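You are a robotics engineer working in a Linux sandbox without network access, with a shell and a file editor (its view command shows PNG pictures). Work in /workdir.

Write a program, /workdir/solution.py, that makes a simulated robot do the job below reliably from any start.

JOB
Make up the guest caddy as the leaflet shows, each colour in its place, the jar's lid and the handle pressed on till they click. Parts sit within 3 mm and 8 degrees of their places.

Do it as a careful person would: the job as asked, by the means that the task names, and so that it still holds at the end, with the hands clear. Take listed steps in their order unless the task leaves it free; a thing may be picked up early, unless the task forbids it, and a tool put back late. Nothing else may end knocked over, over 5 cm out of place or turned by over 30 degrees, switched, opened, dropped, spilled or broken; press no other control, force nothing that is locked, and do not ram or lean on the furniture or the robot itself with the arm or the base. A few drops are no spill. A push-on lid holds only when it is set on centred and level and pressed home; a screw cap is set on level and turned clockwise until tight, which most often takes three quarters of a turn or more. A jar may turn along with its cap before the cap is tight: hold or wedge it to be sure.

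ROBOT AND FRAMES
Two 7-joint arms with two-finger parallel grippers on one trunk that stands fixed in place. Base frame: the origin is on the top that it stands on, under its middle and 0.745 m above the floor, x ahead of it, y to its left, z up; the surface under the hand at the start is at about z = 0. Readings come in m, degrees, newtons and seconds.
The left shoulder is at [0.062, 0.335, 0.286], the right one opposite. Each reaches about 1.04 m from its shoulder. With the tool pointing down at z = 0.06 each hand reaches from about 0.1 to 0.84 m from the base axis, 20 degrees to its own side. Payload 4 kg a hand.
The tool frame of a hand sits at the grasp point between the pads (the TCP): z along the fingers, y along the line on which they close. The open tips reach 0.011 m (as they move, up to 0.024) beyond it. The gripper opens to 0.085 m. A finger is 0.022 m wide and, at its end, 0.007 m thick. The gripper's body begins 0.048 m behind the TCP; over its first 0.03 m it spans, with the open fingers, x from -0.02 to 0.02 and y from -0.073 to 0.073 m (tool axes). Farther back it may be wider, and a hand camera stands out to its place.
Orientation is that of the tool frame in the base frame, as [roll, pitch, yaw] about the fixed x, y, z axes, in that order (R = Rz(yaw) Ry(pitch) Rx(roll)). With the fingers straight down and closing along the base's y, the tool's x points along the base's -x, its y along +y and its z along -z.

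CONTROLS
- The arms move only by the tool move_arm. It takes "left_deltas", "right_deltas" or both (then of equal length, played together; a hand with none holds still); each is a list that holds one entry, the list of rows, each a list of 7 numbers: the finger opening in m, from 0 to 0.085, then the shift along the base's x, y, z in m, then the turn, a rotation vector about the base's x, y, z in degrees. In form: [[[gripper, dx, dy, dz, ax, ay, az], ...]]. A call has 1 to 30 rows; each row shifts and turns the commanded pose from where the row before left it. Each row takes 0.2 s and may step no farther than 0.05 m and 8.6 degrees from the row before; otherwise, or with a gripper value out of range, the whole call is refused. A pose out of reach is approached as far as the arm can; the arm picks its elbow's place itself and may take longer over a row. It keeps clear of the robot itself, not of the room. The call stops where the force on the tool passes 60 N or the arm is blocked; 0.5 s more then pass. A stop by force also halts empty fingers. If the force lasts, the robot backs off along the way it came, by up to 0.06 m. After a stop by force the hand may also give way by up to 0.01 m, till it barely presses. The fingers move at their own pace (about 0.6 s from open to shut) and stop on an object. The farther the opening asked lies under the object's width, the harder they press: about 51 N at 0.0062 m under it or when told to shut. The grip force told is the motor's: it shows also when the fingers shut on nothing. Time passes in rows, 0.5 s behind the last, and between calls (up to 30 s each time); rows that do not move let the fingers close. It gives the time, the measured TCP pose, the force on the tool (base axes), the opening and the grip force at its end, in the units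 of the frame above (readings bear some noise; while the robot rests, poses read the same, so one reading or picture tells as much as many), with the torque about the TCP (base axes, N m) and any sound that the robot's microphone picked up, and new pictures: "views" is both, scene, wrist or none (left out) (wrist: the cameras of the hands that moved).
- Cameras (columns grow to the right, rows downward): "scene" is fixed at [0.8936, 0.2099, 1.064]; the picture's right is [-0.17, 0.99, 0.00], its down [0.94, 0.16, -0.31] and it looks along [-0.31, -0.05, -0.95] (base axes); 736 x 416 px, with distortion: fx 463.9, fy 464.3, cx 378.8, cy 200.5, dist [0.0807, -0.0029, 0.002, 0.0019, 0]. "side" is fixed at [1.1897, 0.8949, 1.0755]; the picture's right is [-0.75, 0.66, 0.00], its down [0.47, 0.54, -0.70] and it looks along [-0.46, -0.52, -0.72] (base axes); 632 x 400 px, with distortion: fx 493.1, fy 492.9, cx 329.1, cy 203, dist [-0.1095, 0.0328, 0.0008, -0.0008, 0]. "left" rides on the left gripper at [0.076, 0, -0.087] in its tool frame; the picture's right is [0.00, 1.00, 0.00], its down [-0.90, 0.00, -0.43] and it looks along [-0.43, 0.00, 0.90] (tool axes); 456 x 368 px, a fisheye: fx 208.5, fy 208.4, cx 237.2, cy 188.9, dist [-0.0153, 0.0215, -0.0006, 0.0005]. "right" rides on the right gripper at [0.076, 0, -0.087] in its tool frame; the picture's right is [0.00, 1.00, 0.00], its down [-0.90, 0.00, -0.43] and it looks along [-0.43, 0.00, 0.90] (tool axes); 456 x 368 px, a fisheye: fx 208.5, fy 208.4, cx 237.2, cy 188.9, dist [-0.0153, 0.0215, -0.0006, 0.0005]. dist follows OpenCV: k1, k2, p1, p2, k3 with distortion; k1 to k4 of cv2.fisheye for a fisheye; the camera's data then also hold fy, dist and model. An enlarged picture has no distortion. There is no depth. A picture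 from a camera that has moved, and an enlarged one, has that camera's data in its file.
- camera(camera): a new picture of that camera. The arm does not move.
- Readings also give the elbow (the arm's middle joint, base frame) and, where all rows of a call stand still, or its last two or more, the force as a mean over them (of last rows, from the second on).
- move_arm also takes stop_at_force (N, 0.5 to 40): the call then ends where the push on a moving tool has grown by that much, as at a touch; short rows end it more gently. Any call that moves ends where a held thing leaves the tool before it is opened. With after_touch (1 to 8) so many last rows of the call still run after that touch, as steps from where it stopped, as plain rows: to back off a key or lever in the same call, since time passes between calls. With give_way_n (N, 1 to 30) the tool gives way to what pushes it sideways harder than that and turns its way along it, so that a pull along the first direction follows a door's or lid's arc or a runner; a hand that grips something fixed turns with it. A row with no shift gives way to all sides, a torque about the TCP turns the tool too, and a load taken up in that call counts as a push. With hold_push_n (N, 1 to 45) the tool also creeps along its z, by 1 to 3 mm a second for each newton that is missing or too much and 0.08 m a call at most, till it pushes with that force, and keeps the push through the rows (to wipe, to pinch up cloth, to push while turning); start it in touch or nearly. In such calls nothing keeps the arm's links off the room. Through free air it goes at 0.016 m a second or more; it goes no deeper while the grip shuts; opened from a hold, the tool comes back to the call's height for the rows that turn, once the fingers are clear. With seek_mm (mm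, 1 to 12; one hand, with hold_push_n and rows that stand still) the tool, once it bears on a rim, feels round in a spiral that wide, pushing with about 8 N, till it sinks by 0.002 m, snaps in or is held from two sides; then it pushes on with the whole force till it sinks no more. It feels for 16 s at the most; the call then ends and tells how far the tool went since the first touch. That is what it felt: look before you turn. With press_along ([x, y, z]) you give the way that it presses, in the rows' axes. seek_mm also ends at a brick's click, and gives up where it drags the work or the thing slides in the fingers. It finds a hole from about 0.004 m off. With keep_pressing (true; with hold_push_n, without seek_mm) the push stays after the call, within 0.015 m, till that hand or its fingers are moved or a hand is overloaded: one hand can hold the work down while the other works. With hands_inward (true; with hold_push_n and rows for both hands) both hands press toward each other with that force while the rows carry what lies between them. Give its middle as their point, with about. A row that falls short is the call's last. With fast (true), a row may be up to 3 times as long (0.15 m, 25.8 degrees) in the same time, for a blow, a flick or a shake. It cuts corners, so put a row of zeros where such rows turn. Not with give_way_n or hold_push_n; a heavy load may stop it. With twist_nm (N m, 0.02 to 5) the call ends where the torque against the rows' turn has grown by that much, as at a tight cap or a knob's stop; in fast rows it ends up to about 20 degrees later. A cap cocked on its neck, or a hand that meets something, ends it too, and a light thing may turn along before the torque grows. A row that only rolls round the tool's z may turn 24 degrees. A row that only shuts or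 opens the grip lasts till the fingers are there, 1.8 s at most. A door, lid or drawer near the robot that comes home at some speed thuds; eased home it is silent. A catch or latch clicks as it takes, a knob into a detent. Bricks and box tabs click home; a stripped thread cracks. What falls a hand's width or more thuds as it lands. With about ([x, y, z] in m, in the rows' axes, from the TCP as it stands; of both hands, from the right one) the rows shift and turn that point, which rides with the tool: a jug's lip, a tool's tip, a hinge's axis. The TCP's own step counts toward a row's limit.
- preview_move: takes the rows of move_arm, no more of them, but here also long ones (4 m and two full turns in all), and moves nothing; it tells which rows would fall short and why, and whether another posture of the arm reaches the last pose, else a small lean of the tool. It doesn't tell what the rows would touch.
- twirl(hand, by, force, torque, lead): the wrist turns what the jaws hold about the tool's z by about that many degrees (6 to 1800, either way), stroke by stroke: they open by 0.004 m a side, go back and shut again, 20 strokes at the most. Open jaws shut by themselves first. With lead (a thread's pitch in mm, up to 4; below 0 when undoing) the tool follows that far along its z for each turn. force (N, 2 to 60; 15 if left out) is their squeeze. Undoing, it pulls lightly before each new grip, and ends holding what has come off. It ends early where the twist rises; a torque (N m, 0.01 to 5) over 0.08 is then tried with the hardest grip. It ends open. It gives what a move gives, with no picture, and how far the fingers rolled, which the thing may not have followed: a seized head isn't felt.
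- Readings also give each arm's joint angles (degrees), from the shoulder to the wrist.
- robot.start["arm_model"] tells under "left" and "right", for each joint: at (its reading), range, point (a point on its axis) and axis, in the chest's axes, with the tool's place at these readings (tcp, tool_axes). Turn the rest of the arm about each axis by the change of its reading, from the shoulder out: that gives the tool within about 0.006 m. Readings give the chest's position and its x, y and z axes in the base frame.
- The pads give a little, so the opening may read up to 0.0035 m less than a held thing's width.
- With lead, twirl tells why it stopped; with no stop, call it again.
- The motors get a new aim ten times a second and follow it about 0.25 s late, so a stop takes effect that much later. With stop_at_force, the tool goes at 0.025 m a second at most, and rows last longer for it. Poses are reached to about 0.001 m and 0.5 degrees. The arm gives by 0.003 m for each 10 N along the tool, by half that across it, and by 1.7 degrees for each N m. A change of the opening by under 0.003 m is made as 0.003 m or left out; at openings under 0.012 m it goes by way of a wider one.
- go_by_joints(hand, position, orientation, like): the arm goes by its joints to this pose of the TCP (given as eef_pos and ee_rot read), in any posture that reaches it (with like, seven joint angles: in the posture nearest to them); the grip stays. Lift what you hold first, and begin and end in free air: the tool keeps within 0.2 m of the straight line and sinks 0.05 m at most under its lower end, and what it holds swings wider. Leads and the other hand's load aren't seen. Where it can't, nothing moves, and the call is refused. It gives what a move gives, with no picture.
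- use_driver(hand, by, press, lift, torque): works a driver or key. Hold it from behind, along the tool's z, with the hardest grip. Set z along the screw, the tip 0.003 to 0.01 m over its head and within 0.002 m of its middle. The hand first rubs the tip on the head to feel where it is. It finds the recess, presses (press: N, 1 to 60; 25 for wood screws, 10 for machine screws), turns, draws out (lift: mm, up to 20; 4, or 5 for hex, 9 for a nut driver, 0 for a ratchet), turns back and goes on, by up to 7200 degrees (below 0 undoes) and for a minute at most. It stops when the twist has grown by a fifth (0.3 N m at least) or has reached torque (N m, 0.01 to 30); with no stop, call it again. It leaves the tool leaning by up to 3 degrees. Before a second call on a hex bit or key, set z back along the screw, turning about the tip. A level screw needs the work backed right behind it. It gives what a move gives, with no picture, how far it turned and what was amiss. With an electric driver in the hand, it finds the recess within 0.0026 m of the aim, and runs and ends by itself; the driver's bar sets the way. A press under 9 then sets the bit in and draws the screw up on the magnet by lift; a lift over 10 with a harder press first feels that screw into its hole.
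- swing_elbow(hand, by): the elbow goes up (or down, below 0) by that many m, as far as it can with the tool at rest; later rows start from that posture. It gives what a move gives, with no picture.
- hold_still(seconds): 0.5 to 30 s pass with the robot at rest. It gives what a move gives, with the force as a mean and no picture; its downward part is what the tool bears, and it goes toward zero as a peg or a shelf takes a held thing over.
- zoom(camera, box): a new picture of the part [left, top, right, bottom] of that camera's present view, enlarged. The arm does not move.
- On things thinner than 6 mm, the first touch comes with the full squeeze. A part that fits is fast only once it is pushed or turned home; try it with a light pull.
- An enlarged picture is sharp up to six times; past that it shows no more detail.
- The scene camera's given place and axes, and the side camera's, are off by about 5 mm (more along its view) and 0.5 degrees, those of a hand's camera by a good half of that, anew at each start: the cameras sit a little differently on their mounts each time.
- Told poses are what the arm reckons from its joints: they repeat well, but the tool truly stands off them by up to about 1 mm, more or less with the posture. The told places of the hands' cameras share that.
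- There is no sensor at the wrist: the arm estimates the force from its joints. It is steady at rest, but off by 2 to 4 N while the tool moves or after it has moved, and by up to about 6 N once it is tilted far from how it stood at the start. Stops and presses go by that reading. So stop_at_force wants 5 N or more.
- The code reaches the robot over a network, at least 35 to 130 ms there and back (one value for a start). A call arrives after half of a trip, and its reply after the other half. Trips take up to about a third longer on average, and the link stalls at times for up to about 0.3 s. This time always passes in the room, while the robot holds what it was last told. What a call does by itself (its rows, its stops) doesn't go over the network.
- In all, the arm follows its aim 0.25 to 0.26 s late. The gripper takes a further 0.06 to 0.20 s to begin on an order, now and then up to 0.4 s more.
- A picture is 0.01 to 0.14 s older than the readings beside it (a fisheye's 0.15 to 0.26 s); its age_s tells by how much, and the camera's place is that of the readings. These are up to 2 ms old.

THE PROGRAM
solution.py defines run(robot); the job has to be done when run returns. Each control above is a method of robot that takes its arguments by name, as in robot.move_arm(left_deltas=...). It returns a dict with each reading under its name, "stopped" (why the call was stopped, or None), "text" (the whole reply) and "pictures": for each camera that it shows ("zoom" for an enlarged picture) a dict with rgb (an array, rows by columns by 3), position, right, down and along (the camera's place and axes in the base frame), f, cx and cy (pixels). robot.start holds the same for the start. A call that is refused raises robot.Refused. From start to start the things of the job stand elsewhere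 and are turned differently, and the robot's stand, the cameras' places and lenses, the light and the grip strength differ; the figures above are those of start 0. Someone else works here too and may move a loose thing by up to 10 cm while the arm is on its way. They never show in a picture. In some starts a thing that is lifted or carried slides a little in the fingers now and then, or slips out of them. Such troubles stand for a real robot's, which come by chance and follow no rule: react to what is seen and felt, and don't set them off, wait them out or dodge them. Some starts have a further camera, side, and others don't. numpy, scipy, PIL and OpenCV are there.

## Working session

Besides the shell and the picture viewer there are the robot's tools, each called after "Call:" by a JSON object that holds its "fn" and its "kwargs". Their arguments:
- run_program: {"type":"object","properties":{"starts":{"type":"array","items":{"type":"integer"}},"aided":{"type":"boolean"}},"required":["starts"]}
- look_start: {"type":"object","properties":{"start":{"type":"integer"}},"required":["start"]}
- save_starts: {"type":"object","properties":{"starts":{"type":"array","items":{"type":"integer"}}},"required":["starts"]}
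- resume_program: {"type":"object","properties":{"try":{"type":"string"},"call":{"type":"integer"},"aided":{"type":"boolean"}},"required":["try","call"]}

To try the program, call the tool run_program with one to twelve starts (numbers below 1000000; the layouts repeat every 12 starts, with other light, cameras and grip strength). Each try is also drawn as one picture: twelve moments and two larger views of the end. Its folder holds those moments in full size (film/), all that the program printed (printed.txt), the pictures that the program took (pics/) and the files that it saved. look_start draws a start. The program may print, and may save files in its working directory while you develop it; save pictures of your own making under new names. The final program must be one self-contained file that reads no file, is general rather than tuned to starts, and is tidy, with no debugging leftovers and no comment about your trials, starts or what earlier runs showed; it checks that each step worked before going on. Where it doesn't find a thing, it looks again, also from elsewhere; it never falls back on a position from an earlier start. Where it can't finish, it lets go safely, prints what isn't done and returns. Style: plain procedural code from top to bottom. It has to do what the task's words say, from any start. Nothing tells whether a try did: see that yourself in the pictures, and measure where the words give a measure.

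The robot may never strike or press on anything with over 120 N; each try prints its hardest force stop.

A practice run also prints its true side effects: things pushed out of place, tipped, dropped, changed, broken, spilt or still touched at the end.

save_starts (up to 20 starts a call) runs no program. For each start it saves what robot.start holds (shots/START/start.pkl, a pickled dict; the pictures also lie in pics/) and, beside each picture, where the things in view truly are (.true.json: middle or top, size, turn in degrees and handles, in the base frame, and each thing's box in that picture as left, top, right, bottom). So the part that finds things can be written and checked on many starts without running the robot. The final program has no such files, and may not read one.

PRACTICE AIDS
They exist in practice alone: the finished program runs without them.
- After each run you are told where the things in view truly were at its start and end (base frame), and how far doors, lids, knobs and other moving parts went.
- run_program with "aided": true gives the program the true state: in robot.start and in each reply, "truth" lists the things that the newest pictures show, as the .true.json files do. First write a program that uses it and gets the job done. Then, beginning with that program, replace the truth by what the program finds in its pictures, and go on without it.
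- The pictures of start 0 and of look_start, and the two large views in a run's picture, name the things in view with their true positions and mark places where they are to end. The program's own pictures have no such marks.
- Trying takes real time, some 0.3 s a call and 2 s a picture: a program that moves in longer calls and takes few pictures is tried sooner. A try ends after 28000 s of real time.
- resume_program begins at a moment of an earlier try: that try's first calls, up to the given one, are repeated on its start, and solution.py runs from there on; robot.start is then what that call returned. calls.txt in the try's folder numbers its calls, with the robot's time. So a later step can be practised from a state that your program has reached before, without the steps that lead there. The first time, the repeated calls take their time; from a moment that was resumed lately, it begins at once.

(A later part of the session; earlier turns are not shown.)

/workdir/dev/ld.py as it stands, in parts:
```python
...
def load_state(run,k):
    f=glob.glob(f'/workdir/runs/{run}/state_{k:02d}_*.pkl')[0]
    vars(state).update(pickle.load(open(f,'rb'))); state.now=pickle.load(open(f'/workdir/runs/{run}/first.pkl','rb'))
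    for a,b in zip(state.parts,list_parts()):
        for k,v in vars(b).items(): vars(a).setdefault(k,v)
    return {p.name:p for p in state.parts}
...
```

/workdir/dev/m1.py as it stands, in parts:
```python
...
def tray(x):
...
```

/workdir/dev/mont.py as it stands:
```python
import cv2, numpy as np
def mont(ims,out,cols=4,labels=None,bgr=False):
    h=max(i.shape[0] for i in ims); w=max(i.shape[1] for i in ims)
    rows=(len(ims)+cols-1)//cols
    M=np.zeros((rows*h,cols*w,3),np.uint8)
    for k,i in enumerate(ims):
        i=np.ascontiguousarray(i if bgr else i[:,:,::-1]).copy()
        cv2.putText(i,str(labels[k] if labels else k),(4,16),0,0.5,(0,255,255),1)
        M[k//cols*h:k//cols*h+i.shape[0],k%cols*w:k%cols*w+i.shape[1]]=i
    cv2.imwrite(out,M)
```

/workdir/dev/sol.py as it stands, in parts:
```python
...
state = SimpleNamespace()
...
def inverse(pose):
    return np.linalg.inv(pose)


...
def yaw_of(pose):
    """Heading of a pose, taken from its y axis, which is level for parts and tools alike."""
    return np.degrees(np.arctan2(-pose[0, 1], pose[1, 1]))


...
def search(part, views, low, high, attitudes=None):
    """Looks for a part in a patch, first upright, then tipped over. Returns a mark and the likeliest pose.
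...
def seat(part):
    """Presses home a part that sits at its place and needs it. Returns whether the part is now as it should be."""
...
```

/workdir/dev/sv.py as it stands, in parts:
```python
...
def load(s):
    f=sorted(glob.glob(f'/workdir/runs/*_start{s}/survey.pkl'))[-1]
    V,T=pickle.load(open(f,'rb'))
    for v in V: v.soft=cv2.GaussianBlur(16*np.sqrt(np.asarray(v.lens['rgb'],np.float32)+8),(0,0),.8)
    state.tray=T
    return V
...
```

```bash
cd /workdir; grep -h "PLACE\| put " runs/027_start2[78]/log.txt | cut -c1-150; N=22 python3 dev/sm.py 027
```

```text
[103] put long divider short -0.3149 slide 0.0 off [ 0.72 -0.13 -0.31 -0.18  0.13  0.09] [0.2, -0.7, 1.3]
[110] PLACE long divider True [ 0.32  0.77 -0.38] in tray [0.32 0.77 5.12]
[136] put left short divider short -0.0137 slide 0.0 off [-0.14 -0.   -0.01 -0.06  0.01 -0.13] [-0.8, -0.1, 4.2]
[143] PLACE left short divider True [-0.32  0.21 -1.33] in tray [ -0.32 -32.99   4.17]
[169] put right short divider short 0.1542 slide 0.0 off [ 0.81 -0.14  0.15  0.07 -0.14  0.24] [-0.9, 0.6, 4.3]
[176] PLACE right short divider True [ 0.04  0.28 -0.64] in tray [ 0.04 33.48  4.86]
[198] put left bottle block short 0.1427 slide 13.0305 off [ 0.11  0.12 13.17 -0.26 -0.17  0.07] [-0.1, -1.2, -1.4]
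[202] PLACE left bottle block True [ 0.5  -0.1   0.52] in tray [-33.25 -79.1    6.02]
[229] put right bottle block short 0.8045 slide 14.0216 off [-0.07  0.3  14.83  0.18  0.01 -0.04] [-0.2, -0.6, -0.8]
[233] PLACE right bottle block True [-0.11  0.77  0.38] in tray [-33.86  79.77   5.89]
[262] put toothbrush block short 0.2848 slide 13.8802 off [-0.69  0.43 14.16 -0.21  0.28  0.08] [2.5, -0.9, -0.9]
[266] PLACE toothbrush block True [ 0.43 -0.49  0.14] in tray [-33.32  -0.49   5.64]
[289] put soap dish short -0.8987 slide 13.8423 off [-0.05  0.1  12.94  0.01 -0.1   0.1 ] [-0.2, -1.7, -1.7]
[293] PLACE soap dish True [ 0.74 -0.27 -0.67] in tray [ 34.49 -79.27   4.82]
[322] put green bottle short -0.0551 slide 7.7325 off [ 0.58  0.01  7.68 -0.2   0.17  0.01] [0.5, -0.5, -1.2]
[326] PLACE green bottle True [ 0.5  -0.04 -0.08] in tray [-30.54 -99.6    5.52]
[358] put yellow bottle short 0.0148 slide 8.2032 off [-0.75  0.13  8.22 -0.02  0.02 -0.28] [-2.0, -1.5, -1.1]
[362] PLACE yellow bottle True [-0.79  0.41 -0.19] in tray [-32.9  -56.22   5.97]
[385] put blue bottle short -0.5925 slide 10.1262 off [-0.34 -0.2   9.53  0.14  0.28 -0.16] [1.0, -1.5, 0.6]
[389] PLACE blue bottle True [-0.65 -0.03 -0.53] in tray [-33.71  56.72   5.1 ]
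[411] put pink bottle short -0.785 slide 0.0 off [ 0.25  0.16 -0.78 -0.09  0.2   0.17] [0.3, -1.8, 2.4]
[446] put pink bottle short 0.1069 slide 8.3703 off [-0.68 -0.68  8.48  0.3  -0.05 -0.06] [0.3, -1.7, -2.6]
[450] PLACE pink bottle True [-0.46 -0.5   0.01] in tray [-33.43  96.92   5.86]
[477] put teal toothbrush short -0.0938 slide 0.0 off [ 0.19 -0.32 -0.09 -0.08  0.06  0.12] [-1.7, -1.7, 5.0]
[481] PLACE teal toothbrush True [-0.02 -0.31  0.2 ] in tray [-32.27 -15.99   5.65]
[506] put red toothbrush short 0.492 slide 0.0 off [ 0.62 -0.61  0.49 -0.01  0.08 -0.01] [-0.6, -0.5, 3.2]
[510] PLACE red toothbrush True [ 0.47 -0.42  0.61] in tray [-32.81  14.64   5.84]
[536] put jar short 0.3573 slide 14.8064 off [ 0.01  0.26 15.16 -0.25  0.05 -0.16] [0.2, -0.3, -2.3]
[540] PLACE jar True [-0.21  0.25  0.01] in tray [33.54  0.24  5.51]
[564] put soap short 0.0917 slide 0.0 off [ 0.06 -0.72  0.09 -0.03  0.22 -0.12] [1.8, -1.2, -0.1]
[596] put soap short -0.737 slide 4.5133 off [ 0.59  0.48  3.78 -0.29 -0.17 -0.19] [0.0, -1.1, -1.0]
[600] PLACE soap True [0.84 1.03 3.95] in tray [ 35.8  -78.12  46.96]
[628] put jar's lid short 0.6113 slide 0.0 off [ 0.53 -0.14  0.61 -0.01 -0.32  0.04] [0.4, -1.8, 3.7]
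[642] PLACE jar's lid True [0.87 0.18 1.07] in tray [34.16  0.24 59.07]
[665] put orange carton short 0.0614 slide 0.0 off [ 0.42 -0.03  0.06 -0.17 -0.33 -0.1 ] [0.8, -0.8, 1.4]
[669] PLACE orange carton True [ 0.3  -0.13  0.3 ] in tray [34.05 57.87  5.8 ]
[695] put white carton short 0.3131 slide 0.0 off [ 0.65 -0.23  0.31 -0.28 -0.17 -0.01] [-1.8, -0.1, 1.5]
[699] PLACE white carton True [ 0.91 -0.78  0.62] in tray [34.66 99.22  6.12]
[730] put handle short 3.6118 slide 0.0 off [ 0.79 -0.97  3.61  0.14  0.06  0.1 ] [-1.9, -0.5, 1.0]
[746] PLACE handle True [-0.68 -0.47  0.93] in tray [-0.68 -0.47  8.93]
[94] put long divider short 0.6741 slide 0.0 off [ 0.68  0.07  0.67 -0.69 -0.12  0.  ] [-1.8, 1.7, 6.4]
[101] PLACE long divider True [ 0.59  0.68 -0.35] in tray [0.59 0.68 5.15]
[129] put left short divider short 0.5997 slide 0.0 off [-0.02  0.01  0.6  -0.14  0.22 -0.31] [-0.8, 0.8, 5.5]
[136] PLACE left short divider True [-0.76  0.52 -0.72] in tray [ -0.76 -32.68   4.78]
[160] put right short divider short -0.3692 slide 0.0 off [-0.24 -0.12 -0.37  0.17  0.16  0.19] [-0.7, 0.4, 3.8]
[191] put right short divider short -0.142 slide 0.0 off [-0.22  0.31 -0.14  0.02 -0.22 -0.  ] [-1.9, 0.7, 6.7]
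[198] PLACE right short divider True [-0.83  0.69 -0.68] in tray [-0.84 33.89  4.82]
[222] put left bottle block short 0.4544 slide 13.6272 off [-0.35 -0.14 14.08  0.31  0.07  0.12] [0.4, 0.5, 0.1]
[226] PLACE left bottle block True [0.19 0.11 0.53] in tray [-33.56 -78.89   6.03]
[253] put right bottle block short 0.0924 slide 13.0546 off [-0.15 -0.19 13.15  0.09  0.29  0.17] [-1.2, 0.1, 0.9]
[257] PLACE right bottle block True [-0.57  0.01  0.2 ] in tray [-34.32  79.01   5.7 ]
[283] put toothbrush block short 0.544 slide 12.7865 off [ 0.33  0.45 13.33  0.03 -0.06  0.06] [-0.4, 0.7, 0.6]
[287] PLACE toothbrush block True [0.48 0.34 0.2 ] in tray [-33.27   0.34   5.7 ]
[309] put soap dish short 0.389 slide 12.7412 off [ 0.05 -0.26 13.13  0.07  0.1  -0.14] [0.0, 2.1, 1.1]
[313] PLACE soap dish True [0.47 0.92 0.03] in tray [ 34.22 -78.08   5.52]
[329] put green bottle short -0.593 slide 0.0 off [ 0.71  0.06 -0.59  0.2  -0.12 -0.06] [-1.0, 0.1, 4.5]
[352] put green bottle short -0.1431 slide 8.3961 off [-0.22 -0.36  8.25 -0.04  0.   -0.01] [1.1, -0.2, 2.4]
[356] PLACE green bottle True [ 0.17 -0.65 -0.36] in tray [-32.28 -98.82   5.93]
[382] put yellow bottle short -0.5839 slide 7.9674 off [ 0.44 -0.66  7.38  0.23 -0.11  0.03] [-0.5, 1.3, 2.3]
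[386] PLACE yellow bottle True [ 0.6  -0.19 -0.52] in tray [-32.06 -58.1    4.97]
[411] put blue bottle short -0.8731 slide 0.0 off [ 0.45 -0.03 -0.87 -0.01 -0.26 -0.08] [0.8, -0.5, 2.3]
[444] put blue bottle short 0.1345 slide 9.0052 off [ 0.16 -0.02  9.14 -0.12 -0.06  0.2 ] [-0.5, 0.1, 1.9]
[448] PLACE blue bottle True [ 0.71 -0.59 -0.25] in tray [-32.81  56.17   5.5 ]
[470] put pink bottle short -0.202 slide 7.937 off [ 0.12 -0.12  7.73 -0.1   0.09  0.11] [-2.7, 0.2, 1.1]
[474] PLACE pink bottle True [ 0.22 -0.58 -0.42] in tray [-32.84  96.64   5.22]
[498] put teal toothbrush short 0.432 slide 0.0 off [ 0.15  0.52  0.43 -0.1  -0.    0.1 ] [-2.1, 1.1, 6.0]
[502] PLACE teal toothbrush True [0.2  0.49 0.51] in tray [-32.09 -13.63   5.63]
[530] put red toothbrush short 0.6871 slide 0.0 off [ 0.72 -0.43  0.69  0.34  0.11 -0.07] [-2.2, -0.4, 5.7]
[534] PLACE red toothbrush True [0.46 0.46 0.79] in tray [-32.25  17.08   6.  ]
[574] put jar short -0.4212 slide 15.0911 off [-0.1  -0.12 14.67  0.03 -0.03 -0.1 ] [-1.7, 0.9, 1.3]
[578] PLACE jar True [-0.06 -0.13 -0.33] in tray [33.69 -0.13  5.17]
[602] put soap short 0.3991 slide 0.0 off [-0.23  0.35  0.4  -0.07 -0.16  0.32] [1.7, 0.1, 0.8]
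[633] put soap short -0.5197 slide 4.0199 off [-0.21  0.2   3.5  -0.15  0.12  0.05] [-1.1, 1.2, 1.3]
[637] PLACE soap True [-0.83  0.36 -0.22] in tray [ 33.92 -77.14  44.  ]
[659] put jar's lid short 0.5381 slide 0.0 off [ 0.22  0.39  0.54 -0.06  0.04  0.  ] [-1.8, 0.2, 3.5]
[678] PLACE jar's lid True [-0.73  0.46 -0.02] in tray [33.07  0.56 58.  ]
[699] put orange carton short -0.1716 slide 0.0 off [-0.38  0.25 -0.17 -0.06  0.12  0.13] [-3.2, 0.5, 5.0]
[703] PLACE orange carton True [-0.59  0.14  0.21] in tray [33.16 58.14  5.71]
[731] put white carton short -0.2781 slide 0.0 off [-0.25  0.43 -0.28 -0.07  0.12  0.05] [-2.4, -0.1, 2.9]
[735] PLACE white carton True [-0.51  0.18  0.51] in tray [ 33.24 100.18   6.01]
[765] put handle short 2.4117 slide 0.0 off [ 0.02 -0.5   2.41  0.21 -0.04 -0.1 ] [0.3, 0.6, 1.1]
[782] PLACE handle True [-0.1  -0.46  1.55] in tray [-0.1  -0.46  9.55]
027_start27 placed 19 max [0.9 1.  4. ] snaps [0, 12] END real 1487 
  <> [26] trued right [0.86 0.64 1.35] [-0.06 -0.09 -0.1 ] 0.402 [np.float64(0.95), np.float64(0.98), np.float64(0.95), np.float64(0.98)]
  <> [46] trued left [-0.18 -0.46 5.21] [-0.1 -0.02 0.03] 1.0412 [np.float64(0.91), np.float64(0.85), np.float64(0.87), np.float64(0.89)]
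  <left short div> [143] fit 13 look_after short divider 0.89 [0.15 0.99 2.6 4.81 -0.09 -0.02]
  <left short div> [143] fit 15 look_after short divider 0.9 [0.13 1.03 4.17 4.85 -0.05 -0. ]
  <green bottle> [316] fit 46 measure_host bottle block 0.97 [2.76 0.04 0.1 -0.01 -0.01 -0.14]
  <pink bottle> [440] fit 65 measure_host bottle block 0.95 [0.68 -2.19 0.29 -0.02 0.01 -0.26]
  <soap> [600] fit 90 look_after soap 0.64 [-0.65 0.02 0.52 0.03 0.02 -0.03]
  <soap> [600] fit 91 look_after soap 0.86 [0.18 0.66 4.69 -0.47 0.13 -2.35]
  <soap> [600] PLACE soap True [0.84 1.03 3.95] in tray [35.8 -78.12 46.96]
  <jar's lid> [639] felt proud 1.9402
  <white carton> [703] over teal toothbrush True
  <white carton> [704] over red toothbrush True
  <white carton> [705] over soap True
  <white carton> [706] over orange carton True
  <white carton> [707] over white carton True
  <handle> [723] fit 114 measure_in_hand handle 0.9 [-0.05 0.02 4.19 0.85 0.24 0.25]
  <handle> [730] put handle short 3.6118 slide 0.0 off [0.79 -0.97 3.61 0.14 0.06 0.1 ] [-1.9, -0.5, 1.0]
  <handle> [734] fit 117 look_after handle 0.9 [-1.29 0.52 -2.09 0.02 0.14 -0.06]
  <handle> [743] felt proud -0.5973
027_start28 placed 19 max [0.8 0.9 1.6] snaps [8, 13] END real 1552 
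  <> [25] trued right [0.04 -0.2 7.4 ] [0.15 0.17 -0.06] 1.4797 [np.float64(0.94), np.float64(0.93), np.float64(0.9), np.float64(0.94)]
  <> [45] trued left [1.31 -1.56 2.13] [0. -0.04 -0.11] 0.43 [np.float64(0.91), np.float64(0.84), np.float64(0.88), np.float64(0.9)]
  <pink bottle> [468] fit 79 measure_host bottle block 0.91 [0.89 -2.3 0.11 -0.01 -0.04 0.49]
  <red toothbrush> [523] fit 88 measure_in_hand brush 0.87 [-0.37 0.74 2.7 0.14 1.28 0.17]
  <jar> [546] ! move_arm ['stopped in row 6 (left hand): the held thing left the tool']
  <jar> [547] LOST jar [14.08 183.93 61.26 0.11 -0.22 0.23]
  <jar> [551] find_again jar 0.9615 [6.11 246.87 -1.11 -0.02 0.1 -0. ]
  <jar> [551] plan jar place left 0.056 0.069 15.4195
  <jar> [570] fit 95 measure_in_hand jar 0.76 [-1.29 0.25 -0.12 -0.61 2.09 0.02]
  <jar's lid> [675] felt proud 0.6341
  <white carton> [740] over teal toothbrush True
  <white carton> [741] over red toothbrush True
  <white carton> [742] fit 122 look_over soap 0.88 [2.69 0.17 0.1 0.04 -0.46 0.69]
  <white carton> [742] over soap True
  <white carton> [743] over orange carton True
  <white carton> [744] over white carton True
  <handle> [758] fit 129 measure_in_hand handle 0.91 [-0.04 -0.2 2.98 0.39 -0.07 -0.09]
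  <handle> [779] felt proud -0.6182
```

```bash
cd /workdir; sed -n '/STEP left bottle block/,/STEP yellow/p' runs/027_start27/log.txt | cut -c1-140; sed -n '/STEP left bottle block/,/STEP toothbrush/p' runs/027_start28/log.txt | cut -c1-140; grep "measure_host b" runs/027_start28/log.txt;  cat dev/fits.py
```

```text
[176] STEP left bottle block t 331.2 real 383
[176] plan left bottle block place left 0.058 0.071 15.3457
[184]    fit 23 grip bottle block 0.95 [ 0.44  0.91  0.12 -0.1   0.04 -0.13]
[187] grip 57.6 19.7
[191]    fit 24 measure_in_hand bottle block 0.95 [ 0.26  0.18  1.06 -0.11 -0.06 -0.05]
[192]    fit 25 measure_host tray 0.91 [ 0.69  0.59  0.08 -0.05 -0.02  0.02]
[198] put left bottle block short 0.1427 slide 13.0305 off [ 0.11  0.12 13.17 -0.26 -0.17  0.07] [-0.1, -1.2, -1.4]
[202]    fit 26 look_after bottle block 0.87 [ 0.27 -0.03  0.38  0.03  0.11 -0.22]
[202] PLACE left bottle block True [ 0.5  -0.1   0.52] in tray [-33.25 -79.1    6.02]
[202] STEP right bottle block t 373.7 real 435
[202] plan right bottle block place left 0.058 0.071 15.2981
[210]    fit 27 grip bottle block 0.98 [-0.14 -0.19 -0.05  0.24  0.22 -0.12]
[218] grip 57.6 19.5
[222]    fit 28 measure_in_hand bottle block 0.95 [ 0.17 -0.82 -0.13 -0.02 -0.19  0.07]
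[223]    fit 29 measure_host tray 0.87 [-1.03 -1.19  0.05  0.02 -0.   -0.02]
[229] put right bottle block short 0.8045 slide 14.0216 off [-0.07  0.3  14.83  0.18  0.01 -0.04] [-0.2, -0.6, -0.8]
[233]    fit 30 look_after bottle block 0.94 [-0.04  0.34 -0.42  0.07  0.05 -0.02]
[233] PLACE right bottle block True [-0.11  0.77  0.38] in tray [-33.86  79.77   5.89]
[233] STEP toothbrush block t 422.5 real 488
[233] plan toothbrush block place left 0.058 0.071 15.3527
[242]    fit 31 grip brush block 0.98 [ 0.55  1.65 -0.33 -0.23  0.01 -0.1 ]
[242]    fit 32 grip brush block 0.81 [-0.01  0.01 -0.06  0.02  0.01  0.02]
[250] grip 57.6 19.6
[255]    fit 33 measure_in_hand brush block 0.91 [-0.42  0.27 -0.   -0.14  0.51  0.02]
[256]    fit 34 measure_host tray 0.9 [ 0.5   0.74  0.18 -0.   -0.01  0.03]
[262] put toothbrush block short 0.2848 slide 13.8802 off [-0.69  0.43 14.16 -0.21  0.28  0.08] [2.5, -0.9, -0.9]
[266]    fit 35 look_after brush block 0.92 [ 1.33 -0.77 -0.14  0.33  0.1   0.14]
[266]    fit 36 look_after brush block 0.74 [ 0.11 -0.07  0.1   0.04 -0.11  0.01]
[266] PLACE toothbrush block True [ 0.43 -0.49  0.14] in tray [-33.32  -0.49   5.64]
[266] STEP soap dish t 474.2 real 543
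[266] plan soap dish place left 0.082 0.085 12.8146
[273]    fit 37 grip dish 0.98 [-0.17  1.91 -1.19  1.09  0.07 -0.22]
[281] grip 82.0 19.7
[286]    fit 38 measure_in_hand dish 0.9 [-0.02 -1.01  0.38  0.48 -0.09  0.26]
[287]    fit 39 measure_host tray 0.93 [-0.44  0.65 -0.02  0.    0.    0.04]
[289] put soap dish short -0.8987 slide 13.8423 off [-0.05  0.1  12.94  0.01 -0.1   0.1 ] [-0.2, -1.7, -1.7]
[293]    fit 40 look_after dish 0.99 [ 0.73 -0.38  0.22  0.19  0.54  0.22]
[293] PLACE soap dish True [ 0.74 -0.27 -0.67] in tray [ 34.49 -79.27   4.82]
[293] STEP green bottle t 512.5 real 587
[293] plan green bottle place right 0.027 0.04 14.5507
[303]    fit 41 grip bottle 0.91 [ 0.9   1.81 -0.85 -0.05  0.23  0.  ]
[303]    fit 42 grip bottle 0.92 [ 0.28  0.22 -0.   -0.    0.    0.  ]
[311] grip 26.8 18.8
[315]    fit 43 measure_in_hand bottle 0.88 [-0.49  0.62  0.18 -0.28  0.22 -0.  ]
[315]    fit 44 measure_in_hand bottle 0.88 [-0.51  0.61  0.19 -0.29  0.23  0.  ]
[316]    fit 45 measure_host bottle block 0.96 [ 1.33  0.3   0.24 -0.01 -0.01  0.05]
[316]    fit 46 measure_host bottle block 0.97 [ 2.76  0.04  0.1  -0.01 -0.01 -0.14]
[322] put green bottle short -0.0551 slide 7.7325 off [ 0.58  0.01  7.68 -0.2   0.17  0.01] [0.5, -0.5, -1.2]
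[326]    fit 47 look_after bottle 0.9 [ 0.11  0.17 -0.03 -0.06 -0.03  0.  ]
[326] PLACE green bottle True [ 0.5  -0.04 -0.08] in tray [-30.54 -99.6    5.52]
[326] STEP yellow bottle t 573.4 real 650
[198] STEP left bottle block t 347.9 real 427
[198] plan left bottle block place left 0.058 0.071 15.3447
[206]    fit 33 grip bottle block 0.94 [-0.31  0.43 -0.96 -0.42 -0.11  0.17]
[211] grip 57.5 40.6
[215]    fit 34 measure_in_hand bottle block 0.95 [ 0.   -0.6   0.37 -0.26 -0.1  -0.2 ]
[216]    fit 35 measure_host tray 0.89 [-0.39  1.38  0.21 -0.01 -0.01  0.02]
[222] put left bottle block short 0.4544 slide 13.6272 off [-0.35 -0.14 14.08  0.31  0.07  0.12] [0.4, 0.5, 0.1]
[226]    fit 36 look_after bottle block 0.89 [ 0.59  0.02  0.07 -0.29  0.1  -0.24]
[226] PLACE left bottle block True [0.19 0.11 0.53] in tray [-33.56 -78.89   6.03]
[226] STEP right bottle block t 392.4 real 482
[226] plan right bottle block place left 0.058 0.071 15.2975
[234]    fit 37 grip bottle block 0.98 [ 0.   -0.15 -1.11  0.49  0.08 -0.06]
[242] grip 57.5 40.4
[246]    fit 38 measure_in_hand bottle block 0.92 [-0.14  1.21  0.09 -0.12 -0.19 -0.07]
[247]    fit 39 measure_host tray 0.85 [ 0.4  -1.75 -0.03  0.01  0.    0.01]
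[253] put right bottle block short 0.0924 slide 13.0546 off [-0.15 -0.19 13.15  0.09  0.29  0.17] [-1.2, 0.1, 0.9]
[257]    fit 40 look_after bottle block 0.96 [-0.21  0.13  0.12  0.04 -0.11 -0.17]
[257] PLACE right bottle block True [-0.57  0.01  0.2 ] in tray [-34.32  79.01   5.7 ]
[257] STEP toothbrush block t 439.9 real 537
[348]    fit 58 measure_host bottle block 0.96 [ 0.74  0.39  0.75 -0.02 -0.    0.15]
[348]    fit 59 measure_host bottle block 0.96 [ 1.29  1.43  0.78 -0.03 -0.    0.03]
[376]    fit 63 measure_host bottle block 0.91 [-0.05 -0.96 -0.48 -0.1   0.07  0.27]
[376]    fit 64 measure_host bottle block 0.92 [ 1.19  0.49  0.03 -0.11  0.08  0.29]
[438]    fit 72 measure_host bottle block 0.9 [ 0.06 -0.79  0.25 -0.01  0.01  0.01]
[438]    fit 73 measure_host bottle block 0.9 [ 0.22 -1.59  0.19 -0.01  0.01  0.01]
[468]    fit 78 measure_host bottle block 0.93 [ 0.66 -0.74 -0.05 -0.01 -0.03  0.48]
[468]    fit 79 measure_host bottle block 0.91 [ 0.89 -2.3   0.11 -0.01 -0.04  0.49]
[492]    fit 83 measure_host brush block 0.97 [ 0.47  0.66 -0.27 -0.   -0.01 -0.04]
[492]    fit 84 measure_host brush block 0.99 [ 1.46  1.18 -0.37 -0.   -0.01 -0.01]
[524]    fit 89 measure_host brush block 0.94 [-0.45  0.15  0.09 -0.   -0.01 -0.09]
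[524]    fit 90 measure_host brush block 0.94 [ 1.04  1.33 -0.15 -0.01 -0.01 -0.09]
import sys,cv2,glob
from mont import mont
d=sorted(glob.glob('/workdir/runs/'+sys.argv[1]))[-1]; ids=[]
for a in sys.argv[2:]:
    ids+=list(range(int(a.split('-')[0]),int(a.split('-')[-1])+1))
ims=[cv2.imread(f'{d}/fits/{i:03d}.jpg') for i in ids]; ids=[i for i,m in zip(ids,ims) if m is not None]
ims=[m if m.shape[1]<=456 else cv2.resize(m,None,fx=456/m.shape[1],fy=456/m.shape[1],interpolation=cv2.INTER_AREA) for m in ims if m is not None]
mont(ims,'/workdir/dev/a.png',min(4,len(ims)),ids,bgr=True)
```

```bash
cd /workdir; ls runs/027_start27 | head -40; ls runs/027_start27/film | head -30; grep -h "measure_host tray" runs/026_start2[056]/log.txt | cut -c1-100 | head -30; cd dev; python3 fits.py 027_start28 34-36 38-40 58 73
```

```text
calls.txt
film
film.png
first.pkl
fits
log.txt
pics
printed.txt
solution.py
state_00_call74.pkl
state_01_call110.pkl
state_02_call143.pkl
state_03_call176.pkl
state_04_call202.pkl
state_05_call233.pkl
state_06_call266.pkl
state_07_call293.pkl
state_08_call326.pkl
state_09_call362.pkl
state_10_call389.pkl
state_11_call450.pkl
state_12_call481.pkl
state_13_call510.pkl
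state_14_call540.pkl
state_15_call600.pkl
state_16_call642.pkl
state_17_call669.pkl
state_18_call707.pkl
00_0s.png
01_33s.png
02_91s.png
03_131s.png
04_187s.png
05_298s.png
06_412s.png
07_633s.png
08_743s.png
09_871s.png
10_1075s.png
11_1257s.png
[94]    fit 3 measure_host tray 0.86 [-0.24 -0.19  0.14  0.02 -0.   -0.03]
[128]    fit 10 measure_host tray 0.84 [ 0.31  0.59  0.12  0.02  0.   -0.02]
[163]    fit 17 measure_host tray 0.83 [-0.25 -0.49 -0.11 -0.    0.01 -0.02]
[194]    fit 24 measure_host tray 0.87 [-0.23  0.96  0.26 -0.   -0.01  0.04]
[225]    fit 28 measure_host tray 0.85 [ 0.4  -0.89 -0.08  0.01 -0.    0.11]
[257]    fit 33 measure_host tray 0.87 [-0.02  0.23 -0.    0.01 -0.01 -0.11]
[285]    fit 38 measure_host tray 0.89 [-0.64  0.52  0.17  0.01 -0.    0.09]
[529]    fit 81 measure_host tray 0.81 [ 0.36 -0.64 -0.2  -0.01  0.01  0.05]
[658]    fit 99 measure_host tray 0.84 [ 0.1  -0.43 -0.19 -0.   -0.01  0.09]
[685]    fit 103 measure_host tray 0.87 [ 0.14 -0.26  0.02  0.01  0.01 -0.04]
[721]    fit 115 measure_host tray 0.9 [ 0.02  0.61 -0.07  0.   -0.   -0.1 ]
[90]    fit 4 measure_host tray 0.9 [ 0.48  0.34  0.07  0.01 -0.01 -0.05]
[120]    fit 11 measure_host tray 0.84 [-0.56  0.12 -0.1  -0.01 -0.03  0.  ]
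[151]    fit 18 measure_host tray 0.88 [-0.56 -0.66  0.33 -0.02 -0.03 -0.04]
[161]    fit 20 measure_host tray 0.84 [-0.25 -0.23  0.2  -0.01 -0.02  0.05]
[192]    fit 27 measure_host tray 0.99 [ 0.02  0.89 -0.2  -0.01  0.    0.04]
[222]    fit 31 measure_host tray 0.93 [ 0.12 -1.65  0.1   0.03 -0.01 -0.  ]
[285]    fit 41 measure_host tray 0.91 [-0.23  0.52  0.07 -0.02 -0.    0.01]
[344]    fit 50 measure_host tray 0.93 [-0.4   0.63 -0.02  0.    0.    0.03]
[617]    fit 101 measure_host tray 0.93 [ 0.24 -0.13 -0.16 -0.01  0.01 -0.02]
[627]    fit 104 measure_host tray 0.93 [-0.03 -0.06  0.01 -0.01  0.01 -0.03]
[758]    fit 122 measure_host tray 0.83 [ 0.24 -0.8  -0.17 -0.    0.    0.04]
[788]    fit 126 measure_host tray 0.91 [-0.27 -0.49 -0.18  0.01 -0.   -0.  ]
[827]    fit 140 measure_host tray 0.95 [ 0.69  1.36 -0.16  0.01 -0.    0.02]
[94]    fit 4 measure_host tray 0.95 [-1.29 -1.34  0.18  0.01 -0.01  0.14]
[131]    fit 11 measure_host tray 0.91 [ 0.06  1.06  0.13 -0.01 -0.02  0.04]
[168]    fit 18 measure_host tray 0.9 [ 0.88 -0.02 -0.21  0.   -0.02 -0.16]
[201]    fit 25 measure_host tray 0.93 [ 0.79  1.03 -0.2  -0.04  0.    0.02]
[232]    fit 29 measure_host tray 0.93 [-0.32 -0.93  0.11 -0.01 -0.    0.03]
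[264]    fit 35 measure_host tray 0.89 [-0.03  0.36 -0.08  0.   -0.   -0.03]
```

View /workdir/dev/a.png

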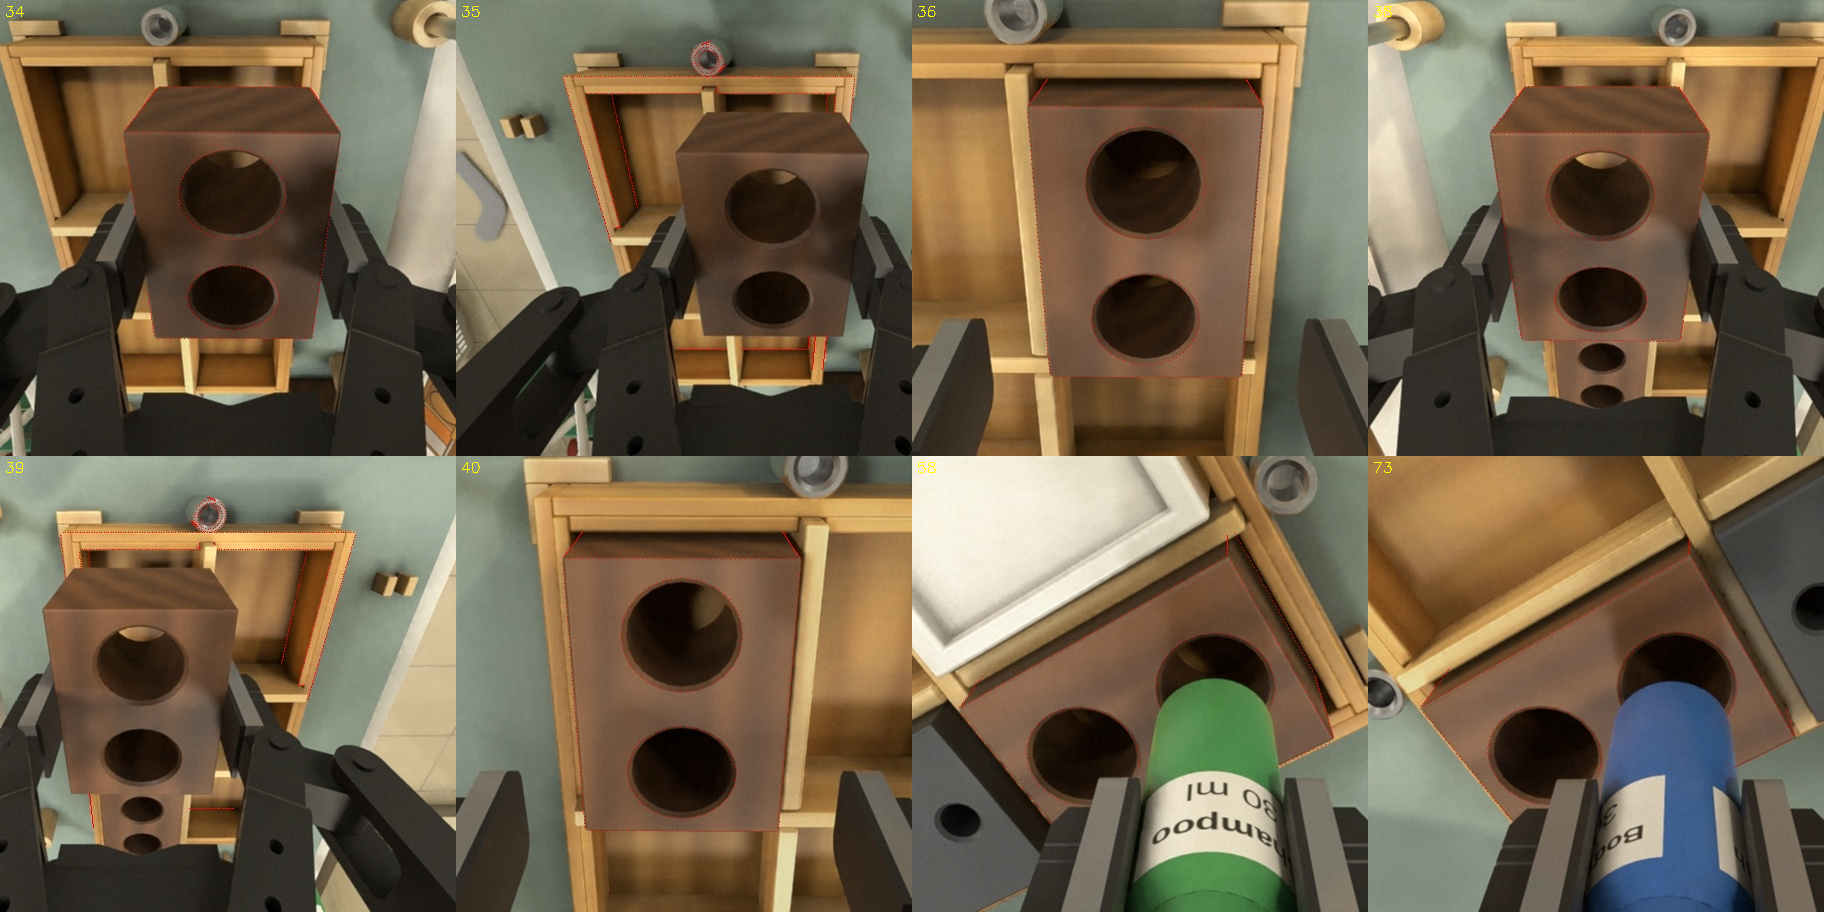

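```bash
cd /workdir/dev; cat rf.py t2.py; cat > t7.py <<'E'
from ld import *
import re,collections
D=collections.defaultdict(list)
for run in ('025_start15','025_start16','025_start19','025_start20','026_start16','026_start20','026_start24','026_start25','027_start27','027_start28'):
    step=None; load_state(run,0); t0=state.tray.copy(); print(run,(t0[:2,3]*1e3).round(1),round(yaw_of(t0),2))
    for l in open(f'../runs/{run}/log.txt'):
        m=re.search(r'STEP (.*) t ',l)
        if m: step=m[1]
        m=re.search(r'fit (\d+) measure_host tray',l)
        if m:
            name,pose,v,doubt,axes,cover,T=pickle.load(open(f'../runs/{run}/fits/{int(m[1]):03d}.pkl','rb'))
            tool=v['told']@inverse(state.seat[v['camera']]); d=(T[:3,3]-t0[:3,3])*1e3
            D[step].append(np.r_[d,d@tool[:3,:2],yaw_of(tool)%360,(T[:2,3]-(.545,.21))*1e3])
for k,v in D.items():
    v=np.array(v); print(k,len(v),'base',v[:,:3].mean(0),v[:,:3].std(0),'tool',v[:,3:5].mean(0),'true',v[:,6:].mean(0),v[:,6:].std(0),sorted(set((v[:,5]/45).round()*45)))
E
python3 t7.py | sed 's/np.float64//g'
```

```text
from sol import *
import sol,pickle,glob,sys,dbg
np.set_printoptions(precision=2,suppress=True,linewidth=200)
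def loadfit(run,i):
    name,pose,v,doubt,axes,cover,T=pickle.load(open(f'/workdir/runs/{run}/fits/{i:03d}.pkl','rb'))
    v=SimpleNamespace(**v); v.lens['rgb']=cv2.imdecode(v.lens['rgb'],1); v.soft=cv2.GaussianBlur(16*np.sqrt(np.asarray(v.lens['rgb'],np.float32)+8),(0,0),.8)
    return SimpleNamespace(name=name,pose=pose,view=v,doubt=doubt,axes=axes,cover=cover,T=T)
def scaled(shape,k):
    return [(p[0],*[x*k if not isinstance(x,int) else x for x in p[1:]]) for p in shape]
def rel(F,T):
    A=F.axes if F.axes is not None else frame(*F.pose[:3,3])
    return step_between(inverse(A)@F.pose,inverse(A)@T)/(MM,MM,MM,1,1,1)
from rf import *
import re,os
def collect(name,whos=('grip',),runs='025_*'):
    out=[]
    for d in sorted(glob.glob('/workdir/runs/'+runs)):
        seen=set()
        for l in open(d+'/log.txt'):
            m=re.match(r'\[(\d+)\]\s+fit (\d+) (\w+) '+name+r' ([\d.]+) ',l)
            if m and m[3] in whos and m[1] not in seen:
                seen.add(m[1]); out.append(loadfit(os.path.basename(d),int(m[2])))
    return out
def tune(make,p,Fs,ground,steps=(0.6,0.3)):
    def score(p):
        sh=make(*p); ss=[]
        for F in Fs:
            T=frame(*F.T[:2,3],ground,yaw_of(F.T))
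            ss.append(fit(sh,T,[F.view],(0.69,0.69,0.25,0.1,0.1,0.5),cover=F.cover)[1])
        return np.mean(ss),np.array(ss)
    p=np.array(p,float); best=score(p); print(p,best)
    for st in steps:
      for rep in range(2):
        for k in range(len(p)):
            for s in (-st,st):
                q=p.copy(); q[k]+=s; sc=score(q)
                if sc[0]>best[0]+0.002: p,best=q,sc
      print(p,best)
if __name__=='__main__':
    Fs=collect('dish')
    tune(lambda a,b,h,l,c,d,e:[block((0,0,(h+l)/2),(a,b,(h-l)/2))]+rectangle(c,d,e),(28.5,40.5,43.2,0.3,23,34,43.2),Fs,MAT_Z)
025_start15 [545.5 210.3] 0.14
025_start16 [544.4 209.1] 0.01
025_start19 [546.8 210.3] 0.0
025_start20 [545.1 210.7] -0.02
026_start16 [544.4 209. ] 0.11
026_start20 [545.1 210.7] 0.01
026_start24 [544.3 209.1] -0.13
026_start25 [545.  209.5] 0.02
027_start27 [544.5 210.3] -0.06
027_start28 [545.5 209.9] -0.08
long divider 12 base [-0.03  0.01  0.29] [0.21 0.22 0.12] tool [-0.01  0.03] true [ 0.12 -0.14] [0.8  0.65] [(90.0)]
left short divider 11 base [0.02 0.39 0.49] [0.19 0.18 0.22] tool [ 0.02 -0.39] true [0.03 0.2 ] [0.85 0.68] [(180.0)]
right short divider 11 base [-0.12 -0.08  0.4 ] [0.43 0.2  0.16] tool [-0.12  0.08] true [-0.06 -0.23] [1.   0.64] [(180.0)]
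left bottle block 10 base [0.02 0.85 0.47] [0.44 0.29 0.19] tool [-0.76 -0.2 ] true [0.08 0.74] [0.91 0.7 ] [(90.0), (270.0)]
right bottle block 9 base [ 0.02 -0.23  0.4 ] [0.4  0.52 0.1 ] tool [-0.41 -0.08] true [ 0.17 -0.25] [0.98 0.85] [(90.0), (270.0)]
toothbrush block 9 base [-0.08  0.24  0.4 ] [0.41 0.39 0.13] tool [-0.38 -0.14] true [0.07 0.21] [0.97 0.76] [(90.0), (270.0)]
soap dish 8 base [-0.45  0.63  0.52] [0.41 0.3  0.12] tool [-0.45 -0.63] true [-0.21  0.72] [0.89 0.6 ] [(180.0)]
jar 8 base [-0.43  0.15  0.36] [0.44 0.34 0.09] tool [-0.48 -0.23] true [-0.12  0.3 ] [0.94 0.62] [(135.0), (180.0)]
orange carton 7 base [-0.27 -0.2   0.19] [0.41 0.52 0.05] tool [-0.44 -0.32] true [0.09 0.04] [0.98 0.77] [(90.0), (270.0)]
white carton 7 base [-0.12 -0.65  0.13] [0.54 0.47 0.12] tool [-0.14 -0.01] true [ 0.24 -0.41] [1.1  0.75] [(90.0), (270.0)]
handle 7 base [-0.04  0.22 -0.  ] [0.26 0.32 0.13] tool [-0.22  0.03] true [0.32 0.46] [0.84 0.53] [(90.0)]
```

```bash
cd /workdir/dev; cat > t8.py <<'E'
from ld import *
import re,collections
for run in sys.argv[1:]:
    load_state(run,0); print(run); last=None
    for l in open(f'../runs/{run}/log.txt'):
        m=re.search(r'STEP (.*) t ',l)
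        if m: step=m[1]
        m=re.search(r'^\[(\d+)\] +fit (\d+) (measure_host|look_after) (tray|bottle block|brush block|bottle|brush|dish) ([\d.]+)',l)
        if m and m[1]!=last:
            last=m[1]
            name,pose,v,doubt,axes,cover,T=pickle.load(open(f'../runs/{run}/fits/{int(m[2]):03d}.pkl','rb'))
            tool=v['told']@inverse(state.seat[v['camera']])
            print('  ',step,m[2],m[3],name,m[5],(T[:3,3]*1e3).round(1),v['camera'],round(yaw_of(tool)))
E
python3 t8.py 027_start27 027_start28
```

```text
027_start27
   long divider 4 measure_host tray 0.91 [544.4 210.4  12.5] left 90
   left short divider 11 measure_host tray 0.89 [544.4 210.8  12.5] left 180
   right short divider 18 measure_host tray 0.93 [544.4 210.3  12.3] left 180
   left bottle block 25 measure_host tray 0.91 [545.1 210.9  12.3] left 90
   left bottle block 26 look_after bottle block 0.87 [511.7 131.9  18.4] left 90
   right bottle block 29 measure_host tray 0.87 [544.  209.7  12.4] left -90
   right bottle block 30 look_after bottle block 0.94 [510.3 289.6  18.2] left -90
   toothbrush block 34 measure_host tray 0.9 [544.5 210.4  12.6] left 90
   toothbrush block 35 look_after brush block 0.92 [511.2 210.   18.2] left 90
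   soap dish 39 measure_host tray 0.93 [544.1 211.1  12.5] left 180
   soap dish 40 look_after dish 0.99 [578.5 131.8  17.4] left -180
   green bottle 45 measure_host bottle block 0.96 [513.  132.2  18.1] right -135
   green bottle 47 look_after bottle 0.9 [513.4 111.5  18.1] right -135
   yellow bottle 50 measure_host bottle block 0.98 [512.  133.9  18.7] left -105
   yellow bottle 52 look_after bottle 0.85 [511.1 154.9  18.5] left -105
   blue bottle 55 measure_host bottle block 0.91 [511.2 288.5  18.1] left 135
   blue bottle 57 look_after bottle 0.89 [510.5 267.9  17.6] left 135
   pink bottle 60 look_after bottle 0.94 [534.3  11.7  11.4] right -165
   pink bottle 64 measure_host bottle block 0.95 [511.1 288.   18.3] left 105
   pink bottle 66 look_after bottle 0.8 [510.8 308.1  18.3] left 105
   teal toothbrush 70 measure_host brush block 0.93 [511.8 210.8  18. ] left -180
   teal toothbrush 72 look_after brush 0.94 [511.8 195.1  18.2] left -180
   red toothbrush 75 measure_host brush block 0.97 [510.7 210.9  17.8] left -180
   red toothbrush 77 look_after brush 0.9 [511.3 225.8  18.4] left 179
   jar 81 measure_host tray 0.94 [544.1 210.6  12.4] left -165
   soap 88 measure_host dish 0.94 [579.  131.5  17.5] left -180
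   orange carton 100 measure_host tray 0.83 [543.8 209.8  12.2] left -90
   white carton 104 measure_host tray 0.95 [544.3 209.5  12. ] left 90
   handle 115 measure_host tray 0.92 [544.6 210.   11.9] left 90
027_start28
   long divider 4 measure_host tray 0.91 [545.6 210.2  12.4] left 90
   left short divider 11 measure_host tray 0.88 [545.8 210.5  12.7] left -180
   right short divider 28 measure_host tray 0.89 [546.2 210.1  12.4] left -180
   left bottle block 35 measure_host tray 0.89 [545.8 211.4  12.6] left 90
   left bottle block 36 look_after bottle block 0.89 [512.2 132.6  18.6] left 90
   right bottle block 39 measure_host tray 0.85 [546.2 209.7  12.6] left -90
   right bottle block 40 look_after bottle block 0.96 [511.9 288.7  18.3] left -90
   toothbrush block 44 measure_host tray 0.89 [545.9 210.7  12.5] left 90
   toothbrush block 45 look_after brush block 0.89 [512.7 211.   18.2] left 90
   soap dish 50 measure_host tray 0.93 [545.4 210.5  12.6] left -180
   soap dish 51 look_after dish 0.95 [579.6 132.4  18. ] left 180
   green bottle 54 look_after bottle 0.88 [536.3  10.8  11.4] left 150
   green bottle 58 measure_host bottle block 0.96 [512.9 133.   18.8] left 150
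   green bottle 60 look_after bottle 0.89 [513.1 111.7  18.4] left 150
   yellow bottle 63 measure_host bottle block 0.91 [512.9 132.   18.3] left 120
   yellow bottle 65 look_after bottle 0.91 [513.3 152.5  17.5] left 120
   blue bottle 68 look_after bottle 0.9 [536.3  10.8  11. ] right -165
   blue bottle 72 measure_host bottle block 0.9 [511.9 287.9  18.4] left 150
   blue bottle 74 look_after bottle 0.82 [512.7 266.7  18.1] left 150
   pink bottle 78 measure_host bottle block 0.93 [512.6 287.2  18.3] left 120
   pink bottle 80 look_after bottle 0.86 [512.6 307.2  17.9] left 121
   teal toothbrush 83 measure_host brush block 0.97 [513.1 211.7  17.7] left -180
   teal toothbrush 85 look_after brush 0.97 [513.3 196.9  18.2] left -180
   red toothbrush 89 measure_host brush block 0.94 [512.7 211.9  17.8] left -180
   red toothbrush 91 look_after brush 0.95 [513.2 227.6  18.6] left -180
   jar 96 measure_host tray 0.92 [545.5 210.   12.4] left -165
   soap 103 measure_host dish 0.88 [580.3 132.5  18.6] left -180
   orange carton 114 measure_host tray 0.93 [545.7 209.9  12.3] left -90
   white carton 118 measure_host tray 0.9 [546.  209.6  12.1] left -90
   handle 130 measure_host tray 0.92 [545.4 210.6  11.9] left 90
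```

```bash
cd /workdir; ls shots | head -20; python3 -c "
import json,glob
f=sorted(glob.glob('shots/*/pics/*scene*.true.json'))[0]; d=json.load(open(f)); print(f); print(json.dumps(d)[:1500])"; cat dev/w_fine.py | head -40
```

```text
0
1
10
11
12
13
14
15
16
17
18
19
2
20
21
22
23
24
25
26
shots/0/pics/000_scene.true.json
{"time_s": 0.0, "things": [{"name": "long divider", "centre": [0.668, 0.21, 0.029], "size": [0.249, 0.006, 0.034], "yaw": 90.0, "tilt": 0, "foot_top_z": [0.012, 0.046], "box": [346, 238, 455, 261]}, {"name": "short divider", "centre": [0.605, -0.045, 0.029], "size": [0.135, 0.006, 0.034], "yaw": 90.0, "tilt": 0, "foot_top_z": [0.012, 0.046], "box": [267, 198, 326, 214]}, {"name": "short divider", "centre": [0.605, 0.465, 0.029], "size": [0.135, 0.006, 0.034], "yaw": 90.0, "tilt": 0, "foot_top_z": [0.012, 0.046], "box": [484, 233, 548, 250]}, {"name": "bottle block", "centre": [0.437, 0.005, 0.034], "size": [0.082, 0.058, 0.044], "yaw": 90.0, "tilt": 0, "foot_top_z": [0.012, 0.056], "box": [312, 127, 351, 160]}, {"name": "bottle block", "centre": [0.437, 0.415, 0.034], "size": [0.082, 0.058, 0.044], "yaw": 90.0, "tilt": 0, "foot_top_z": [0.012, 0.056], "box": [480, 153, 521, 187]}, {"name": "toothbrush block", "centre": [0.437, -0.095, 0.034], "size": [0.057, 0.058, 0.044], "yaw": 90.0, "tilt": 0, "foot_top_z": [0.012, 0.056], "box": [276, 122, 307, 154]}, {"name": "soap dish", "centre": [0.667, -0.11, 0.034], "size": [0.082, 0.058, 0.044], "yaw": 174.0, "tilt": 0, "foot_top_z": [0.012, 0.056], "box": [242, 204, 282, 248]}, {"name": "lavender soap", "centre": [0.665, -0.03, 0.023], "size": [0.062, 0.04, 0.022], "yaw": 90.0, "tilt": 0, "foot_top_z": [0.012, 0.034], "box": [284, 222, 313, 242]}, {"name": "travel shampoo bottle", "centre": [0.562, -0.194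, 0.054], "size": [0.027, 
def run(robot):
    np.set_printoptions(precision=2,suppress=True,linewidth=170)
    state.robot=robot; state.now=dict(robot.start); state.opening={h:OPEN for h in HANDS}
    h='left'; K=np.array([1e3,1e3,1e3,1,1,1])
    Z=np.zeros(6)
    follow(h,[pointing_down(.55,.35,.3,-45)])
    follow(h,[pointing_down(.545,.21,.12,-90)]); send(h,[Z]*3)
    def series(name,rows,n):
        G=tool_pose(h); out=[]
        rows=np.array(rows,float); k=np.abs(rows).sum(0).argmax()
        oth=[]
        for i in range(n):
            send(h,rows/K); e=step_between(G,tool_pose(h))*K; out.append(e[k]); oth.append(np.abs(e-rows.sum(0)*(i+1)))
        print(name,rows[:,k],np.array(out),'worst',np.max(oth,0))
    E=np.eye(6)
    for k in (5,3):
        series('rot',[.1*E[k]],8); series('rot',[-.7*E[k]],4); series('rot',[1.2*E[k]],3); series('rot',[-1.1*E[k],1.0*E[k]],8)
        series('rot',[-.8*E[k]],1)
    for k in (0,1):
        series('pos',[.2*E[k]],10); series('pos',[-1.4*E[k]],4); series('pos',[2.3*E[k]],4); series('pos',[-3.2*E[k],3.0*E[k]],8); series('pos',[-.2*E[k]+5*E[2],-5*E[2]+.0*E[k]],1)
```

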